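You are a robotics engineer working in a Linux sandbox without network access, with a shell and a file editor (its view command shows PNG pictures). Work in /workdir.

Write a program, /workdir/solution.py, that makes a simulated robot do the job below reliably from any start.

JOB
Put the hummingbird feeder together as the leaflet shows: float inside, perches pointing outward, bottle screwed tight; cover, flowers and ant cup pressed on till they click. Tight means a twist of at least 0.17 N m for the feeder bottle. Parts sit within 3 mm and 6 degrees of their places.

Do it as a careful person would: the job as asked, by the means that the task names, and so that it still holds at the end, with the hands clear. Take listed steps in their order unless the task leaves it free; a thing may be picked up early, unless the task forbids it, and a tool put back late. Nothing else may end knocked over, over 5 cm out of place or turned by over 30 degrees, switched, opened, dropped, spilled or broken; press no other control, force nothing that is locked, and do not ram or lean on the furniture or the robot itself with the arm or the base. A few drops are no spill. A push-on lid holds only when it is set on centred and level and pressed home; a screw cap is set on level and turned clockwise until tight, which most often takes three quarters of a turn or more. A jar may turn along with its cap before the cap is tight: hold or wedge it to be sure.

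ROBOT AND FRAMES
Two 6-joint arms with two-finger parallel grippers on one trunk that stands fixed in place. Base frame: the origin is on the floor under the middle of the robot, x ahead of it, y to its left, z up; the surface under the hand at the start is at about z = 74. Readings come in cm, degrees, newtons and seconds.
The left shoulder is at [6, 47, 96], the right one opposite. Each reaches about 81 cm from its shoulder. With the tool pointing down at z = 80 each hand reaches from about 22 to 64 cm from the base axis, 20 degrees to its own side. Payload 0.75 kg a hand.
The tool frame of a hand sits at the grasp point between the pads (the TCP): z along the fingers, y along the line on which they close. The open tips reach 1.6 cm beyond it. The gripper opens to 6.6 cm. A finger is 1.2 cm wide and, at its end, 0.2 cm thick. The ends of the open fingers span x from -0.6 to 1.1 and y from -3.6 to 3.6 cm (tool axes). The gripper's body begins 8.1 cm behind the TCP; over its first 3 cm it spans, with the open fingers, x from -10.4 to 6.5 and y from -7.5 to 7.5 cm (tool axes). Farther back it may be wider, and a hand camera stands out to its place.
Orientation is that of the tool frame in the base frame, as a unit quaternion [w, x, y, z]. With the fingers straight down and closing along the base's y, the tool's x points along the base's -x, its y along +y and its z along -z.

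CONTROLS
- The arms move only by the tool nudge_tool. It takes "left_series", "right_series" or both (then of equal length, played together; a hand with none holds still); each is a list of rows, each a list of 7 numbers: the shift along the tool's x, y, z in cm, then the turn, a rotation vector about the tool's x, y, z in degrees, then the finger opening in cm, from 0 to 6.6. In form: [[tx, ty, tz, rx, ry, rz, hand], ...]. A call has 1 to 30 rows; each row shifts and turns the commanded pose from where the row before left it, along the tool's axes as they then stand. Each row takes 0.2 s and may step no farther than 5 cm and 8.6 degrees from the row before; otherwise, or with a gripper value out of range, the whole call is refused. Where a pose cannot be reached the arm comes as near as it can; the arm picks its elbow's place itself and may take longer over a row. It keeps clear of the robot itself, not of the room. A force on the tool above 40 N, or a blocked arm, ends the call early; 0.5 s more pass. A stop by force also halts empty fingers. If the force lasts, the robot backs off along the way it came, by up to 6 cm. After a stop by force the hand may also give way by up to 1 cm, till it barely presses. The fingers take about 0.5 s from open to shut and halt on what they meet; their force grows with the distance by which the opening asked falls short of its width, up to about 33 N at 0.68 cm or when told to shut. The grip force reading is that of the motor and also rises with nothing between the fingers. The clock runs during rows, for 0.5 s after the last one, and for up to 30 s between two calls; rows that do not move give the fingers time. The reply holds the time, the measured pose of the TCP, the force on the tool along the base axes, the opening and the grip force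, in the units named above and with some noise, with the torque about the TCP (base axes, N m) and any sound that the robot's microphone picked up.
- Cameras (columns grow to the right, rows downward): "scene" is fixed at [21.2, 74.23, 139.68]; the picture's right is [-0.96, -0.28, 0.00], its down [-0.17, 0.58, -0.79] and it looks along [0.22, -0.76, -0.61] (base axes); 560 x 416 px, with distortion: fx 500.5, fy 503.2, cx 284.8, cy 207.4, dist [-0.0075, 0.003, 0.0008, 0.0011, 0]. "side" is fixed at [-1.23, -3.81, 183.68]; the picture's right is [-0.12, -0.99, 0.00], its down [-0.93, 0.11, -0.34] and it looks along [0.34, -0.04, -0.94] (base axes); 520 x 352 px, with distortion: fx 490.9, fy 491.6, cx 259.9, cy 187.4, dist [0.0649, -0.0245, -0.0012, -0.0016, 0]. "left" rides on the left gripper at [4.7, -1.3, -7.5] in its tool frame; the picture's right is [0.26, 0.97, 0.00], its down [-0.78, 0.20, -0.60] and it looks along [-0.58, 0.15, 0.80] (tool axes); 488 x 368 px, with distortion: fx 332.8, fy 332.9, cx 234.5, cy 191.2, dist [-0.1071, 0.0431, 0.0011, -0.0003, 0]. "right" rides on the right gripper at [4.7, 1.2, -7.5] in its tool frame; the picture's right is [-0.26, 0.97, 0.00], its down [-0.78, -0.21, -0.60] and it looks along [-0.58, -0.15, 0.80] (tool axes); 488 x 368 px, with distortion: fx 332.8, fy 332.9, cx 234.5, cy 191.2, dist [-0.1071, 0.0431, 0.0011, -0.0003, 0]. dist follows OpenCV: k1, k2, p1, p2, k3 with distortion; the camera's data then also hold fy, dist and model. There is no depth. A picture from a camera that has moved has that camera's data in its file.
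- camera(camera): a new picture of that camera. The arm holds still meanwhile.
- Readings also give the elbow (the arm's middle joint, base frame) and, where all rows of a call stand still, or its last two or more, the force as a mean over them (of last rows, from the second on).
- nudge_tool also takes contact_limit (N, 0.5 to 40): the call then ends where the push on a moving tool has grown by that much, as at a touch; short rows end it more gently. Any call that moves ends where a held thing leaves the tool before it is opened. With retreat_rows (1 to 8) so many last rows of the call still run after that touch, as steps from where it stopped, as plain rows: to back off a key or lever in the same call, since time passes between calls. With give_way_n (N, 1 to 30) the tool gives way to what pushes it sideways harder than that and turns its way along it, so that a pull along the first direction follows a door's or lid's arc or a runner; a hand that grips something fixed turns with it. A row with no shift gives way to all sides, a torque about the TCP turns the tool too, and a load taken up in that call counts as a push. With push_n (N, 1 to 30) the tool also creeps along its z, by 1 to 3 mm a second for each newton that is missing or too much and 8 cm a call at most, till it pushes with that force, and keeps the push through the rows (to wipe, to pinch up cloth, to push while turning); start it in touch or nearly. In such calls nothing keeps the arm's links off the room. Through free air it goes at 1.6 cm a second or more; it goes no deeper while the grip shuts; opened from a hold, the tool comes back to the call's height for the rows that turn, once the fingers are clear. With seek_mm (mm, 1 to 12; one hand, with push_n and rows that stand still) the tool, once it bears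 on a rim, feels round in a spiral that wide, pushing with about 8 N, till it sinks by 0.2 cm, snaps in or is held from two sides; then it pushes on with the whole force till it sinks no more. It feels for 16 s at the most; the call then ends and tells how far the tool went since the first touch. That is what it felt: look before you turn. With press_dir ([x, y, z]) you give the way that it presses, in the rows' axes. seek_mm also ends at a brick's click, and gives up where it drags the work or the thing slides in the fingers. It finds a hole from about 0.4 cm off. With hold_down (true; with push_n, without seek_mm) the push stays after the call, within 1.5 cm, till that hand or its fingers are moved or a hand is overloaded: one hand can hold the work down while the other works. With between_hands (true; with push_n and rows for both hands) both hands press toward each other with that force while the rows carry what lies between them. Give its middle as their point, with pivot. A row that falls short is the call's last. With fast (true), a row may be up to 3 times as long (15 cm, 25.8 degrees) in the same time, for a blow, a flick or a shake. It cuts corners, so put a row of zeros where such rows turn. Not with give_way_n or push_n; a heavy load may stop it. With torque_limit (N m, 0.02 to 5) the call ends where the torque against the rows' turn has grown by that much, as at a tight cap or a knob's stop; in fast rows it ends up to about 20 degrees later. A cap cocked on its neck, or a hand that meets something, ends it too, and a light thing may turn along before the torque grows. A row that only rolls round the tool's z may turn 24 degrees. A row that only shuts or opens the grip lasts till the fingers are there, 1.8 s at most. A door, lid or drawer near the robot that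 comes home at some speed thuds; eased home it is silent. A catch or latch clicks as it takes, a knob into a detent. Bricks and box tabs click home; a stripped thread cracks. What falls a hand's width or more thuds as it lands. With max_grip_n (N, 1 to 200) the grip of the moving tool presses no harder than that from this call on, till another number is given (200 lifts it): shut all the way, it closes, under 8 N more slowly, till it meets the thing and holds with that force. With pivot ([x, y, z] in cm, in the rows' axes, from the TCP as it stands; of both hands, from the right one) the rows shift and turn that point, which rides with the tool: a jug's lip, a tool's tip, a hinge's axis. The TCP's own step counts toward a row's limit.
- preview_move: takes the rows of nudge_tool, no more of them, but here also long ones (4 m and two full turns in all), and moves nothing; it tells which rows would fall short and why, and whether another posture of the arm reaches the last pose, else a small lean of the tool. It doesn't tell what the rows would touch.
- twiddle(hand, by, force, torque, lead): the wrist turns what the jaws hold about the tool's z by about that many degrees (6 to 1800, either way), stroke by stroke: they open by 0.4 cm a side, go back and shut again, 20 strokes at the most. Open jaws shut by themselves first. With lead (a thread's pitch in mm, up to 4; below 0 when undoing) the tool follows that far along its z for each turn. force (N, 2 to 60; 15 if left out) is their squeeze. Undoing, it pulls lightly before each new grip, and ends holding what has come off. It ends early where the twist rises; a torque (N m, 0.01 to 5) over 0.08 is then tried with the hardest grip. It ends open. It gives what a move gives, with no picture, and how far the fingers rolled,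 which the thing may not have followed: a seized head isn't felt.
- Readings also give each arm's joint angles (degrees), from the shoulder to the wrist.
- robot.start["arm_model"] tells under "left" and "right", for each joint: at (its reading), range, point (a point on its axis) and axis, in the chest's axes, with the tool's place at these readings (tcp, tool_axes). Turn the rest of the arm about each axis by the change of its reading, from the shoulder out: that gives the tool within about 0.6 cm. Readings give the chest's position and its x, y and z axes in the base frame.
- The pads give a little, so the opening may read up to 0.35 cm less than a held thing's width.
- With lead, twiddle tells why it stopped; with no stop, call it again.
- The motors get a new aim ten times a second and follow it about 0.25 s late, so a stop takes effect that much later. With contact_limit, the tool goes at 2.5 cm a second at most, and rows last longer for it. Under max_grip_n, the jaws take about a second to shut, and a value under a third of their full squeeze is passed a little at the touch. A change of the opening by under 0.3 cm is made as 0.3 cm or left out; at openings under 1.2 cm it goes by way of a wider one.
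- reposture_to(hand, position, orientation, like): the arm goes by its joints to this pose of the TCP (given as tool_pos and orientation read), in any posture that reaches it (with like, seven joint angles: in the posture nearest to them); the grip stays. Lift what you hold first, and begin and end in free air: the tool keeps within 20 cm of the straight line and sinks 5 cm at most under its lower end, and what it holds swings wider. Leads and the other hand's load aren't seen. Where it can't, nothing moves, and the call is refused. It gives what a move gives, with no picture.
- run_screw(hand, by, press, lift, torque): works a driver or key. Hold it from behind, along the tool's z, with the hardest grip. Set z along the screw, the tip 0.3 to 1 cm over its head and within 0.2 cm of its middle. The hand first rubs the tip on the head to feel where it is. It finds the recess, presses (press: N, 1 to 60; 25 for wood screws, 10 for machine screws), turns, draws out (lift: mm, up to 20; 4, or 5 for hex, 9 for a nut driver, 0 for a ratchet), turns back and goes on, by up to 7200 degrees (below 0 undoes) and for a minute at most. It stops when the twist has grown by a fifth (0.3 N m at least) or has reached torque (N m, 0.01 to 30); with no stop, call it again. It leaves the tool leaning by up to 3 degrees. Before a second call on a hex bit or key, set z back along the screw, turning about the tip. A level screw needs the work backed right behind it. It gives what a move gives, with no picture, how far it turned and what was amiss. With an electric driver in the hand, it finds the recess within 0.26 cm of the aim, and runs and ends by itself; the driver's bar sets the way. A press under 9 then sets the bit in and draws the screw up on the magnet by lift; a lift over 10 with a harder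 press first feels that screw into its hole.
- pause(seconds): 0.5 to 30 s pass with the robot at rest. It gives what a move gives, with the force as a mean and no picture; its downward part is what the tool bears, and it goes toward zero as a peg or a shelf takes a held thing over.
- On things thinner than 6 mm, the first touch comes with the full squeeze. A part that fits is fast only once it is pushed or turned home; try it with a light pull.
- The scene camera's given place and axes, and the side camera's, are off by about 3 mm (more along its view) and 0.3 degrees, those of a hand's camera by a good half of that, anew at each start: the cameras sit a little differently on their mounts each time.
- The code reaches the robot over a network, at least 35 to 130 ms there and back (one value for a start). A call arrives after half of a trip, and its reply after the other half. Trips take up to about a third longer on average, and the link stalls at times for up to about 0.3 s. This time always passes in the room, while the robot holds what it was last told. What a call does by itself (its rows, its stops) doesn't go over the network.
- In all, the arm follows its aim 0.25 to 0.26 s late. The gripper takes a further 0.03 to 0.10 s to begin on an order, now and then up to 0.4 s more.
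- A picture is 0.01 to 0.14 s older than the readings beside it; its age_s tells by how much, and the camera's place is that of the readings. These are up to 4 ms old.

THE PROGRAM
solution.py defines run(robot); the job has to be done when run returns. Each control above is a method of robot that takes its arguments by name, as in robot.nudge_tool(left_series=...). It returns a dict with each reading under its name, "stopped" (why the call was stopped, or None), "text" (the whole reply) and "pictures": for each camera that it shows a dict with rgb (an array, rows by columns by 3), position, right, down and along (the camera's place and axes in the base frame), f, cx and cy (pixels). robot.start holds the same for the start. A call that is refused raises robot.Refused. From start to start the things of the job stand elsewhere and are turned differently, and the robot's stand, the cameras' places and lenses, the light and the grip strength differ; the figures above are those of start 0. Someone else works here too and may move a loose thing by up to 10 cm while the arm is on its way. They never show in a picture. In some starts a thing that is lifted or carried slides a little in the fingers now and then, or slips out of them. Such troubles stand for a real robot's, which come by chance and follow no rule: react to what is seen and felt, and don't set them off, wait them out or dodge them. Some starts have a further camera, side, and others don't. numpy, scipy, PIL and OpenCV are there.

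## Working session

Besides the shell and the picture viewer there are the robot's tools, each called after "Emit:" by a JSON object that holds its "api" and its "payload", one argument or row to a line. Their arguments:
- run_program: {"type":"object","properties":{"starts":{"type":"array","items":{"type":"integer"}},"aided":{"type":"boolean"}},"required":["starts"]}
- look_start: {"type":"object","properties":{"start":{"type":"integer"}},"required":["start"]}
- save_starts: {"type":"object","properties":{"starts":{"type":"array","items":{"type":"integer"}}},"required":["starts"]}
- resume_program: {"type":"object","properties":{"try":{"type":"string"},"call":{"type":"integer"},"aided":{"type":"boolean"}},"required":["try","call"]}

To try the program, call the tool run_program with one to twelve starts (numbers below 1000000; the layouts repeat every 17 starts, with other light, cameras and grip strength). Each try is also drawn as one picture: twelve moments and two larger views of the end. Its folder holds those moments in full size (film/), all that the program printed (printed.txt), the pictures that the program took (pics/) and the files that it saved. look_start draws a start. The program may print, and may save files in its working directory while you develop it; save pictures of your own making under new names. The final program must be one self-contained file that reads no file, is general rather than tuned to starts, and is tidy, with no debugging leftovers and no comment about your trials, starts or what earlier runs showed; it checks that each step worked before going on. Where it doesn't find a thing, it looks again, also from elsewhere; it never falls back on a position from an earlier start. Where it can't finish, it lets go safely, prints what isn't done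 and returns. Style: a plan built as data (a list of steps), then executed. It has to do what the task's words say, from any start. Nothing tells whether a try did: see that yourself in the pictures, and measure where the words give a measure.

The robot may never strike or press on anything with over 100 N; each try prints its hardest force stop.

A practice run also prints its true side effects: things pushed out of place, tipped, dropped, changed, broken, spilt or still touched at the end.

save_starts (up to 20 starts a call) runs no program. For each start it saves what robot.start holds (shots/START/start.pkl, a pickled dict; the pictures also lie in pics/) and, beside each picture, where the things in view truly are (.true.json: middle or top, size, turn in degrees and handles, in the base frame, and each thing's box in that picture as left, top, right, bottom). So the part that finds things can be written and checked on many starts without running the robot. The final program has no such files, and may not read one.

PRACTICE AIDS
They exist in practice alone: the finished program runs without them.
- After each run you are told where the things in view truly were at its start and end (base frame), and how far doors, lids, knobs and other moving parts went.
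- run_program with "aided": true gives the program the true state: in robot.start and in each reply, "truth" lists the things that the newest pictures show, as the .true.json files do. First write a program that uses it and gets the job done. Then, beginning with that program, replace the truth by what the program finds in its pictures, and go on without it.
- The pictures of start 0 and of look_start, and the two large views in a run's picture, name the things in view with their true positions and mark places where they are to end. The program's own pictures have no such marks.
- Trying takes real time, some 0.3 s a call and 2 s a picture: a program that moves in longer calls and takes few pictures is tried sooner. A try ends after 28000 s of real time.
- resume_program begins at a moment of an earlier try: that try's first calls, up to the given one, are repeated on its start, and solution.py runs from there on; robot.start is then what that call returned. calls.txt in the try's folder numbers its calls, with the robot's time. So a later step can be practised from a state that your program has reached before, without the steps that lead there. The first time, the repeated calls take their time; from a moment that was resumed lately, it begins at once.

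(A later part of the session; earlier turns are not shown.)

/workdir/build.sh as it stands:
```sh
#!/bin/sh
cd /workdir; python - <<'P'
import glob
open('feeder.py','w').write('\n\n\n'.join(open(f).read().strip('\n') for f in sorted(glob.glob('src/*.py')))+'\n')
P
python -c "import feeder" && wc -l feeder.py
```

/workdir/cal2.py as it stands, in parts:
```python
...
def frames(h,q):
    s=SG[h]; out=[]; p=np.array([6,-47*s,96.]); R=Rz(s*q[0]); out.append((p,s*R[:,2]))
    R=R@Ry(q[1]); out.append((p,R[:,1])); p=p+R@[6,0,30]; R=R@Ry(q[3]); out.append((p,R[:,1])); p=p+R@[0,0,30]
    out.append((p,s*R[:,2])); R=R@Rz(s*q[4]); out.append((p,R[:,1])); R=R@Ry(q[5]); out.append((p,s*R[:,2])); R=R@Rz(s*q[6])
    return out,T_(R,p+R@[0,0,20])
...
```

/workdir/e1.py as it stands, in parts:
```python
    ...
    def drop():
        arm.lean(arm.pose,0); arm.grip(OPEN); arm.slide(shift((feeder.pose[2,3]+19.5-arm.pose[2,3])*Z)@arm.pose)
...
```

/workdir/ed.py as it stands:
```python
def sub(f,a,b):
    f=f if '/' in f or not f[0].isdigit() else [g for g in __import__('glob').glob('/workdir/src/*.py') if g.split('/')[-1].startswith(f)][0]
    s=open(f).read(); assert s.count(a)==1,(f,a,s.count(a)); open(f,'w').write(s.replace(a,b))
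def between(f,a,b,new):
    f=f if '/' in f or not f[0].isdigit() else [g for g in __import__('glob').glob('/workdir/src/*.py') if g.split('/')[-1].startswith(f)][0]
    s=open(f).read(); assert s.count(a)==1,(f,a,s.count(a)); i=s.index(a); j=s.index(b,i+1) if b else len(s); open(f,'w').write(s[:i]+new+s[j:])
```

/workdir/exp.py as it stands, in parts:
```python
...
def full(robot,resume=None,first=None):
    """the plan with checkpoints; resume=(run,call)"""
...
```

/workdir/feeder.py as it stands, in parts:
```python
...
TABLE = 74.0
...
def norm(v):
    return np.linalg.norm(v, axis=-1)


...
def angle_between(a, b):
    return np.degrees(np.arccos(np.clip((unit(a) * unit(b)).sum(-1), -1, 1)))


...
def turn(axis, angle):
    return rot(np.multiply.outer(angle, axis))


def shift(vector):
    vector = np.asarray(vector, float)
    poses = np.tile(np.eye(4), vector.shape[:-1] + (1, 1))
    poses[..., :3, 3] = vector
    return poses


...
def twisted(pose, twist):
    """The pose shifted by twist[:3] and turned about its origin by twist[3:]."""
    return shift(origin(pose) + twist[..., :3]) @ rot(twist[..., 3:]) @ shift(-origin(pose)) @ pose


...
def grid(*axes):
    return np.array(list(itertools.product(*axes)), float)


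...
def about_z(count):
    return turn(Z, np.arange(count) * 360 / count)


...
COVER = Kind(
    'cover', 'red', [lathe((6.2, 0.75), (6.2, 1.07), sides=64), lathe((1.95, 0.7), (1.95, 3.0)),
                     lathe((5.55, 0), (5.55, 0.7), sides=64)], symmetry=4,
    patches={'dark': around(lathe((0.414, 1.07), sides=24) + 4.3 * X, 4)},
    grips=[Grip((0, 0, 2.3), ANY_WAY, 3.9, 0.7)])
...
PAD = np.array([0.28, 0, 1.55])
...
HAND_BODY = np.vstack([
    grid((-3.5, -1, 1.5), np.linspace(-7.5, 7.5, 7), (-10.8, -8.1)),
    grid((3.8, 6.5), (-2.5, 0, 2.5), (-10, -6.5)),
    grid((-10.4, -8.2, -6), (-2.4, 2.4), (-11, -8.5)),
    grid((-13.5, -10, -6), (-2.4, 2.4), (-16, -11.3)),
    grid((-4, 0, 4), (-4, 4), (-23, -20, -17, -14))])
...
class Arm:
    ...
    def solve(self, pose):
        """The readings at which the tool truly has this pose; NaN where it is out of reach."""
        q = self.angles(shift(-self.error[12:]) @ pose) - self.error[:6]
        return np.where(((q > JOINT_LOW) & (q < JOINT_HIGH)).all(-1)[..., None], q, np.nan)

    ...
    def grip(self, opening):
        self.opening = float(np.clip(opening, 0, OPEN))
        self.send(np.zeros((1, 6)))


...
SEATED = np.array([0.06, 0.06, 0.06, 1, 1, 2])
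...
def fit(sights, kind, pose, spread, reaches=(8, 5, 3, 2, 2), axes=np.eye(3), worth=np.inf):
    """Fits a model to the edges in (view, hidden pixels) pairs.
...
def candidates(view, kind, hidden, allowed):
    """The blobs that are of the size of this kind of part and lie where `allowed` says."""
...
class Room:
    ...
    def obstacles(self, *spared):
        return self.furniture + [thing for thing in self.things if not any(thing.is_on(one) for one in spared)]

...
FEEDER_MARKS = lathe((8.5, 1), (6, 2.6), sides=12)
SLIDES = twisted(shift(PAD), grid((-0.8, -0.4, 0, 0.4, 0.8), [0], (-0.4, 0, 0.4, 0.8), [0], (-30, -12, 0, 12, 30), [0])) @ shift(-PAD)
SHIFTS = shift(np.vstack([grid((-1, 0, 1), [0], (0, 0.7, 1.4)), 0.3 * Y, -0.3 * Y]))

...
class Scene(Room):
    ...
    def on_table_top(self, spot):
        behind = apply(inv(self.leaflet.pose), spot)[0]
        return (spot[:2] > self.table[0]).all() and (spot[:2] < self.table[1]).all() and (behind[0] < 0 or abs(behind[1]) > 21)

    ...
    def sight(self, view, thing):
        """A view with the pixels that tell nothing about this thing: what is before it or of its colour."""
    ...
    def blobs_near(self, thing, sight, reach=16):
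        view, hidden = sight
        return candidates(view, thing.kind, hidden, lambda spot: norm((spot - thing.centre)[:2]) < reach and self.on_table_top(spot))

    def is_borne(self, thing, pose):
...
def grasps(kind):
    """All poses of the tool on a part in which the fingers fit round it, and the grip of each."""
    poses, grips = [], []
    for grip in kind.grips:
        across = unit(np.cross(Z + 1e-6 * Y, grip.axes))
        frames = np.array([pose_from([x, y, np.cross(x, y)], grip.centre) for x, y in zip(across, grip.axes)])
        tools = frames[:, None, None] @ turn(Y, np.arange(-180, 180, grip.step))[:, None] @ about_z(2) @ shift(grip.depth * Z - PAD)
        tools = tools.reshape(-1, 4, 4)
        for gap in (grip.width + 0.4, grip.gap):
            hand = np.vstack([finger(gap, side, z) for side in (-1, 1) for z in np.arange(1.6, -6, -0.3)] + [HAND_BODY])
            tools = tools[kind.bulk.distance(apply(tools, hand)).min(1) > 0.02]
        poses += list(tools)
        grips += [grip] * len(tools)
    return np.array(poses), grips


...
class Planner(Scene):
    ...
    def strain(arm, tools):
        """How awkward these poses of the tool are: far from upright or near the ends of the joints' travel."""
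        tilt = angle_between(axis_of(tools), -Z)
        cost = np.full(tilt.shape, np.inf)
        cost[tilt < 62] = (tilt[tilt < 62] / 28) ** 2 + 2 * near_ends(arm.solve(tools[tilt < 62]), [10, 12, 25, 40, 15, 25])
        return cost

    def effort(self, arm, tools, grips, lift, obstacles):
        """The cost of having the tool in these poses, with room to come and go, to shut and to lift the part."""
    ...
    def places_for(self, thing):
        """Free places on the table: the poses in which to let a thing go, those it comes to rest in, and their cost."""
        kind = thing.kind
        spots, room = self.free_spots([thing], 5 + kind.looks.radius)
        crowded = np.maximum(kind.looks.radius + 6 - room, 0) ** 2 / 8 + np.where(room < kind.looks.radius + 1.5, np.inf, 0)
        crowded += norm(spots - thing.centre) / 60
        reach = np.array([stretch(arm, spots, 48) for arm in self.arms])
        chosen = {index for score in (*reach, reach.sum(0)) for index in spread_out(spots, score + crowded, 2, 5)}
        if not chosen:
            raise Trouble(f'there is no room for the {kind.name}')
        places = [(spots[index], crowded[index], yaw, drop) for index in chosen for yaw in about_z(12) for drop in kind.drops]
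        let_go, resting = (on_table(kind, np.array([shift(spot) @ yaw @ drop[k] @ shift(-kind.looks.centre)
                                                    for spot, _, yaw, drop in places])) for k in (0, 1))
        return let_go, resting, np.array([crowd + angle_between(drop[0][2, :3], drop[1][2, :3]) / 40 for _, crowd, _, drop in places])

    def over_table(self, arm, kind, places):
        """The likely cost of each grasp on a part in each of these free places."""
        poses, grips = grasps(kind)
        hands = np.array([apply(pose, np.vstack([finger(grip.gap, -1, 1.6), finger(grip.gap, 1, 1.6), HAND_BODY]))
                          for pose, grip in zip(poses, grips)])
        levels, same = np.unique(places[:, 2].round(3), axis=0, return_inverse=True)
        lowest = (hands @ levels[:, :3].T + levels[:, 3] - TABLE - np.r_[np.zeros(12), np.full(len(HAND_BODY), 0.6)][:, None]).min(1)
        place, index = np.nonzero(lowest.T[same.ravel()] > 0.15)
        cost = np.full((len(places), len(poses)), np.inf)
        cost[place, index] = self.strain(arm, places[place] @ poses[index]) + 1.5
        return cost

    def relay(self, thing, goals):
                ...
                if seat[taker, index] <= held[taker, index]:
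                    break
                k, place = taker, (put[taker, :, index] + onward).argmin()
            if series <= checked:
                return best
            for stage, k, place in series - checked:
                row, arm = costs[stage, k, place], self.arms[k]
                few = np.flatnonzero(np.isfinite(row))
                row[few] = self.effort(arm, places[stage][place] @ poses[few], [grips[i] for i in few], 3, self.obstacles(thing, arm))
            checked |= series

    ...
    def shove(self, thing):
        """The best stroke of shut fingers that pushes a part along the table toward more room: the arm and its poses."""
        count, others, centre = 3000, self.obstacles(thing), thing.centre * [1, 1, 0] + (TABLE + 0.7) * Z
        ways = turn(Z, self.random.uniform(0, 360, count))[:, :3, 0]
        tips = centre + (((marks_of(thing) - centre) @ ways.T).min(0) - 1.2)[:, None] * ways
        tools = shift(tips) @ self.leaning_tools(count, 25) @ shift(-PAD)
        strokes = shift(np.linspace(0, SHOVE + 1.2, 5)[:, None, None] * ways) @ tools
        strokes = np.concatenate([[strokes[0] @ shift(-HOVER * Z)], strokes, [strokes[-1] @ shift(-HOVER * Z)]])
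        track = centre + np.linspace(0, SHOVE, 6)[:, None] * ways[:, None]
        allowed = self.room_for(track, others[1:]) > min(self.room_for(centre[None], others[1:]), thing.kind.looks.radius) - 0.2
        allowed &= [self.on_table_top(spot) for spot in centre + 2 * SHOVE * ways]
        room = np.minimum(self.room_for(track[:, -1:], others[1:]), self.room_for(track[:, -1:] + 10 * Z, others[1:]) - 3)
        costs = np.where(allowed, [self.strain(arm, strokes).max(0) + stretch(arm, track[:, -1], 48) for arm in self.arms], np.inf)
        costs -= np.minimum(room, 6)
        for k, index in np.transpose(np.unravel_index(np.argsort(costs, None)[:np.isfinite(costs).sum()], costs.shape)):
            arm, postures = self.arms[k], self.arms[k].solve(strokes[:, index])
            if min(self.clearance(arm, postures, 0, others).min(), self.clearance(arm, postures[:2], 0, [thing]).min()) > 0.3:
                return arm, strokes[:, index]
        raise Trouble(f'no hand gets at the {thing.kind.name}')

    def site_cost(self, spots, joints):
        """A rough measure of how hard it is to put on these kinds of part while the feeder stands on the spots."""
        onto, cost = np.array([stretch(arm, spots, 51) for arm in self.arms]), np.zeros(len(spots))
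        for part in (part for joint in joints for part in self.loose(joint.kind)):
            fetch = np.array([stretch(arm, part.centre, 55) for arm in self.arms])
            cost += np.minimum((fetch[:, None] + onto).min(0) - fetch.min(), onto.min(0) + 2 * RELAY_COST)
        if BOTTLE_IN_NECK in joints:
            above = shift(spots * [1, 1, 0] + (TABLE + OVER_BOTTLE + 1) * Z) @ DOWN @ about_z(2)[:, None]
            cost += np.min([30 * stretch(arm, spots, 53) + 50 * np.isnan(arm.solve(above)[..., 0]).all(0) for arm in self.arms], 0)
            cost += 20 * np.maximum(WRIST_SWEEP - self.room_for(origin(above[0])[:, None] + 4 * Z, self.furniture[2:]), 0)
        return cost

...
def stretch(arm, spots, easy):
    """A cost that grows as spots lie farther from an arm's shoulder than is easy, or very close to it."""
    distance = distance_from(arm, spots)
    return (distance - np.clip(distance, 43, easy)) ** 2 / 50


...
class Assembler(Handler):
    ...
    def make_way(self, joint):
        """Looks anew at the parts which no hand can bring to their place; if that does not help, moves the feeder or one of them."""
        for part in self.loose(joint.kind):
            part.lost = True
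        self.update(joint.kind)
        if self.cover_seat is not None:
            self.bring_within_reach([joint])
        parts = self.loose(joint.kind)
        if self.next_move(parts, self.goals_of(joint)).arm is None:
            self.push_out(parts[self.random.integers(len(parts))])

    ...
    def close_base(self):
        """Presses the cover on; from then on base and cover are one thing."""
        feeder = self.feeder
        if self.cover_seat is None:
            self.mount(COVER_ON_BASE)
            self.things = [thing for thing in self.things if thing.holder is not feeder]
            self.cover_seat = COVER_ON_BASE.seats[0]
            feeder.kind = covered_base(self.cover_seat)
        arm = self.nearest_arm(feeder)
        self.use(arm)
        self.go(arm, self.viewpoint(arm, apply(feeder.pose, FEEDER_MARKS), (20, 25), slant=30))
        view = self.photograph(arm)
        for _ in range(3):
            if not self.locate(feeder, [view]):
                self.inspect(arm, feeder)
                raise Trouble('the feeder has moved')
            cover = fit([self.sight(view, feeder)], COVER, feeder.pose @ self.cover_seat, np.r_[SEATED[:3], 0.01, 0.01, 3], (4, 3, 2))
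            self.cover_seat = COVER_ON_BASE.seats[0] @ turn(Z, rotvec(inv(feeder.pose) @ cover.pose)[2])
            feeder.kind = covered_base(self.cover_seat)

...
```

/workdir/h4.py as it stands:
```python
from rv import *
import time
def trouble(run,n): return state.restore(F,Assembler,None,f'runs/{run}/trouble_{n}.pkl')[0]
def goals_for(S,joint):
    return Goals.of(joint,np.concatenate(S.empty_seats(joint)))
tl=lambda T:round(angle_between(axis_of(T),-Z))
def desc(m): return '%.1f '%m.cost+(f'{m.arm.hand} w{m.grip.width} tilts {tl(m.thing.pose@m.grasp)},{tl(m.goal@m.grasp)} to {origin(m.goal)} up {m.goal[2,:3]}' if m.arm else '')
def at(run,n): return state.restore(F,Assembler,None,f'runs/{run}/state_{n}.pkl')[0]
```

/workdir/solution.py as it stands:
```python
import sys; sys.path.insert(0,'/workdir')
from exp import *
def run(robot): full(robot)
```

```bash
cd /workdir && cat > s3.py <<'E'
from ed import *
sub('60','''SLIDES = twisted(shift(PAD), grid((-0.8, -0.4, 0, 0.4, 0.8), [0], (-0.4, 0, 0.4, 0.8), [0], (-30, -12, 0, 12, 30), [0])) @ shift(-PAD)''',
'''SLIDES = twisted(shift(PAD), grid((-0.8, -0.4, 0, 0.4, 0.8), [0], (-0.4, 0, 0.4, 0.8),
                                  [0], (-30, -12, 0, 12, 30), [0])) @ shift(-PAD)''')
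sub('60','''        return candidates(view, thing.kind, hidden, lambda spot: norm((spot - thing.centre)[:2]) < reach and self.on_table_top(spot))''',
'''        return candidates(view, thing.kind, hidden,
                          lambda spot: norm((spot - thing.centre)[:2]) < reach and self.on_table_top(spot))''')
sub('70','''        tools = frames[:, None, None] @ turn(Y, np.arange(-180, 180, grip.step))[:, None] @ about_z(2) @ shift(grip.depth * Z - PAD)
        tools = tools.reshape(-1, 4, 4)''','''        pitches = turn(Y, np.arange(-180, 180, grip.step))
        tools = (frames[:, None, None] @ pitches[:, None] @ about_z(2) @ shift(grip.depth * Z - PAD)).reshape(-1, 4, 4)''')
sub('70','''        return let_go, resting, np.array([crowd + angle_between(drop[0][2, :3], drop[1][2, :3]) / 40 for _, crowd, _, drop in places])''',
'''        cost = [crowd + angle_between(drop[0][2, :3], drop[1][2, :3]) / 40 for _, crowd, _, drop in places]
        return let_go, resting, np.array(cost)''')
sub('70','''        lowest = (hands @ levels[:, :3].T + levels[:, 3] - TABLE - np.r_[np.zeros(12), np.full(len(HAND_BODY), 0.6)][:, None]).min(1)''',
'''        margins = np.r_[np.zeros(12), np.full(len(HAND_BODY), 0.6)]
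        lowest = (hands @ levels[:, :3].T + levels[:, 3] - TABLE - margins[:, None]).min(1)''')
sub('70','''                row[few] = self.effort(arm, places[stage][place] @ poses[few], [grips[i] for i in few], 3, self.obstacles(thing, arm))''',
'''                tools = places[stage][place] @ poses[few]
                row[few] = self.effort(arm, tools, [grips[i] for i in few], 3, self.obstacles(thing, arm))''')
sub('70','''        costs = np.where(allowed, [self.strain(arm, strokes).max(0) + stretch(arm, track[:, -1], 48) for arm in self.arms], np.inf)
        costs -= np.minimum(room, 6)''','''        costs = [self.strain(arm, strokes).max(0) + stretch(arm, track[:, -1], 48) for arm in self.arms]
        costs = np.where(allowed, costs, np.inf) - np.minimum(room, 6)''')
sub('70','''            cost += np.min([30 * stretch(arm, spots, 53) + 50 * np.isnan(arm.solve(above)[..., 0]).all(0) for arm in self.arms], 0)''',
'''            cost += np.min([30 * stretch(arm, spots, 53) + 50 * np.isnan(arm.solve(above)[..., 0]).all(0)
                            for arm in self.arms], 0)''')
sub('90','''        """Looks anew at the parts which no hand can bring to their place; if that does not help, moves the feeder or one of them."""''',
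'''        """Looks anew at the parts that no hand can bring to their place; failing that, moves the feeder or one of them."""''')
sub('90','''            cover = fit([self.sight(view, feeder)], COVER, feeder.pose @ self.cover_seat, np.r_[SEATED[:3], 0.01, 0.01, 3], (4, 3, 2))''',
'''            spread = np.r_[SEATED[:3], 0.01, 0.01, 3]
            cover = fit([self.sight(view, feeder)], COVER, feeder.pose @ self.cover_seat, spread, (4, 3, 2))''')
E
python s3.py && ./build.sh && diff -r src scratch/src_049 | head -120; grep -n -i -E "trial|start [0-9]|run [0-9]|debug|TODO|truth|open\(|pickle|earlier|imwrite" feeder.py; grep -n "#" feeder.py; sed -n 1,40p dry.py
```

```text
2281 feeder.py
diff -r src/20_arm.py scratch/src_049/20_arm.py
102,106d101
<     def bears(self):
<         """Whether the tool presses down by more than the friction of the joints accounts for."""
<         return self.force[2] > 15
< 
<     @property
216c211
<             if self.bears or level and norm(miss[:2]) < tolerance:
---
>             if level and norm(miss[:2]) < tolerance:
diff -r src/60_scene.py scratch/src_049/60_scene.py
4,5c4
< SLIDES = twisted(shift(PAD), grid((-0.8, -0.4, 0, 0.4, 0.8), [0], (-0.4, 0, 0.4, 0.8),
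<                                   [0], (-30, -12, 0, 12, 30), [0])) @ shift(-PAD)
---
> SLIDES = twisted(shift(PAD), grid((-0.8, -0.4, 0, 0.4, 0.8), [0], (-0.4, 0, 0.4, 0.8), [0], (-30, -12, 0, 12, 30), [0])) @ shift(-PAD)
163,164c162
<         return candidates(view, thing.kind, hidden,
<                           lambda spot: norm((spot - thing.centre)[:2]) < reach and self.on_table_top(spot))
---
>         return candidates(view, thing.kind, hidden, lambda spot: norm((spot - thing.centre)[:2]) < reach and self.on_table_top(spot))
diff -r src/70_planner.py scratch/src_049/70_planner.py
17,18c17,18
<         pitches = turn(Y, np.arange(-180, 180, grip.step))
<         tools = (frames[:, None, None] @ pitches[:, None] @ about_z(2) @ shift(grip.depth * Z - PAD)).reshape(-1, 4, 4)
---
>         tools = frames[:, None, None] @ turn(Y, np.arange(-180, 180, grip.step))[:, None] @ about_z(2) @ shift(grip.depth * Z - PAD)
>         tools = tools.reshape(-1, 4, 4)
149,150c149
<         cost = [crowd + angle_between(drop[0][2, :3], drop[1][2, :3]) / 40 for _, crowd, _, drop in places]
<         return let_go, resting, np.array(cost)
---
>         return let_go, resting, np.array([crowd + angle_between(drop[0][2, :3], drop[1][2, :3]) / 40 for _, crowd, _, drop in places])
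158,159c157
<         margins = np.r_[np.zeros(12), np.full(len(HAND_BODY), 0.6)]
<         lowest = (hands @ levels[:, :3].T + levels[:, 3] - TABLE - margins[:, None]).min(1)
---
>         lowest = (hands @ levels[:, :3].T + levels[:, 3] - TABLE - np.r_[np.zeros(12), np.full(len(HAND_BODY), 0.6)][:, None]).min(1)
200,201c198
<                 tools = places[stage][place] @ poses[few]
<                 row[few] = self.effort(arm, tools, [grips[i] for i in few], 3, self.obstacles(thing, arm))
---
>                 row[few] = self.effort(arm, places[stage][place] @ poses[few], [grips[i] for i in few], 3, self.obstacles(thing, arm))
244,245c241,242
<         costs = [self.strain(arm, strokes).max(0) + stretch(arm, track[:, -1], 48) for arm in self.arms]
<         costs = np.where(allowed, costs, np.inf) - np.minimum(room, 6)
---
>         costs = np.where(allowed, [self.strain(arm, strokes).max(0) + stretch(arm, track[:, -1], 48) for arm in self.arms], np.inf)
>         costs -= np.minimum(room, 6)
260,261c257
<             cost += np.min([30 * stretch(arm, spots, 53) + 50 * np.isnan(arm.solve(above)[..., 0]).all(0)
<                             for arm in self.arms], 0)
---
>             cost += np.min([30 * stretch(arm, spots, 53) + 50 * np.isnan(arm.solve(above)[..., 0]).all(0) for arm in self.arms], 0)
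diff -r src/80_skills.py scratch/src_049/80_skills.py
41,43d40
<         if arm.bears:
<             arm.retreat(arm.pose @ shift(-2.5 * Z))
<             raise Trouble(f'the fingers have come down on something at the {thing.kind.name}')
diff -r src/90_assembly.py scratch/src_049/90_assembly.py
70c70
<         """Looks anew at the parts that no hand can bring to their place; failing that, moves the feeder or one of them."""
---
>         """Looks anew at the parts which no hand can bring to their place; if that does not help, moves the feeder or one of them."""
111,112c111
<             spread = np.r_[SEATED[:3], 0.01, 0.01, 3]
<             cover = fit([self.sight(view, feeder)], COVER, feeder.pose @ self.cover_seat, spread, (4, 3, 2))
---
>             cover = fit([self.sight(view, feeder)], COVER, feeder.pose @ self.cover_seat, np.r_[SEATED[:3], 0.01, 0.01, 3], (4, 3, 2))
379:    truth: six joint offsets, the camera's shift and turn on its mount, and a shift of the shoulder.
843:    """Of the poses that look the same, the one most like an earlier one or, for a part on its side, like its rests."""
23:# ---------------------------------------------------------------- geometry
148:# ---------------------------------------------------------------- the parts
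342:# ---------------------------------------------------------------- the arms
398:    # kinematics
462:    # motion
598:# ---------------------------------------------------------------- pictures
809:# ---------------------------------------------------------------- recognition
946:# ---------------------------------------------------------------- the table seen from above
1017:# ---------------------------------------------------------------- calibration
1069:# ---------------------------------------------------------------- the room and moving through it
1223:# ---------------------------------------------------------------- knowing where things are
1311:    # the first look round
1377:    # looking again
1470:# ---------------------------------------------------------------- choosing arm, grasp and goal
1804:# ---------------------------------------------------------------- handling parts
2025:# ---------------------------------------------------------------- the assembly
"""dry.py run... : plans the whole job offline from the state after the survey (no physics); 'mix' = random new layouts"""
import os; os.environ['OMP_NUM_THREADS']=os.environ['OPENBLAS_NUM_THREADS']='1'
from h4 import *
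DET=[]
def first_state(r):
    f=sorted(glob.glob(f'runs/{r}/state_*.pkl'),key=lambda s:int(s.split('_')[-1][:-4]))[1]
    S=state.restore(F,Assembler,None,f)[0]
    S.furniture[1]=Thing(Kind('trunk',None,[box((-30,18.5),(-64,64),(0,83.6))]+[a.shoulder+box((-8,8),(-8,8),(-20,7)) for a in S.arms]),np.eye(4))
    return S
def teleport(S,arm,pose):
    q=arm.solve(pose)
    if np.isnan(q).any(): raise Trouble('unreachable')
    if not S.route(arm,arm.q,q): p=S.detour(arm,q); DET.append(len(p))
    arm.q=q
def carry(S,m,lift):
    arm,t=m.arm,m.thing
    for a in S.arms:
        if a is not arm: a.gap=OPEN; teleport(S,a,shift([30,55*a.side,102])@DOWN)
    arm.gap=m.grip.gap; teleport(S,arm,t.pose@m.grasp@shift(-HOVER*Z)); arm.q=arm.solve(t.pose@m.grasp); t.give_to(arm); arm.gap=m.grip.width
    arm.q=arm.solve(shift(3*Z)@arm.pose); teleport(S,arm,shift(lift*Z)@m.goal@m.grasp); arm.q=arm.solve(m.goal@m.grasp); t.give_to(None); arm.q=arm.solve(arm.pose@shift(-HOVER*Z))
def dry(S):
    out=[]
    def mount(j,n):
        for _ in range(8):
            if len(S.mounted(j.kind))>=n: return
            g=goals_for(S,j); m=S.next_move(S.loose(j.kind),g); m=m if m.arm else S.clearing(S.loose(j.kind),g); t=m.thing
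            if t is None: raise Trouble('no move for '+j.kind.name)
            out.append('%s%s%d/%d%s'%(t.kind.name[:3],m.arm.hand[0].upper(),tl(t.pose@m.grasp),tl(m.goal@m.grasp),'' if m.rest is None else '>'))
            carry(S,m,3 if m.rest is not None else g.lift)
            if m.rest is None: t.give_to(S.feeder)
            else: t.pose=m.rest
        raise Trouble('endless')
    try:
        for step in PLAN[1:]:
            a=step.action
            if a is Assembler.mount: mount(step.arguments[0],(step.arguments+(1,))[1])
            elif a is Assembler.close_base:
                mount(COVER_ON_BASE,1); S.things=[t for t in S.things if t.holder is not S.feeder]; S.cover_seat=COVER_ON_BASE.seats[0]; S.feeder.kind=covered_base(S.cover_seat)
            elif a is Assembler.bring_within_reach:
                j,later,gain=(step.arguments+((),6)[len(step.arguments)-1:]); m=S.better_site(j,later)
```

```bash
cd /workdir && cp -r src scratch/src_050 && timeout 200 python dry.py 049_start199 049_start200 2>&1 | cut -c1-260; cp feeder.py solution.py; cp feeder.py scratch/solution_050.py
```

```text
049_start199 base 50,1 floL22/22 covL22/22 [-24 L 22/23 ->39,8] floL0/0 floL0/0 floL0/0 floL0/0 perL23/15 perR2/2> perL28/10 perR2/2> perL28/10 perR52/30> perL28/10 botR40/52 screw51 antR0/0> antL15/15 detours [] 53s
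049_start200 base 30,1 floL0/0 covL0/0 floL7/7 floL0/0 floL0/0 floL8/7 perR28/10 perR28/10 perR33/5 perR15/15> perR28/10 botR8/8> botR38/52 screw52 antR12/12> antR51/45> antR0/0 detours [] 55s
```

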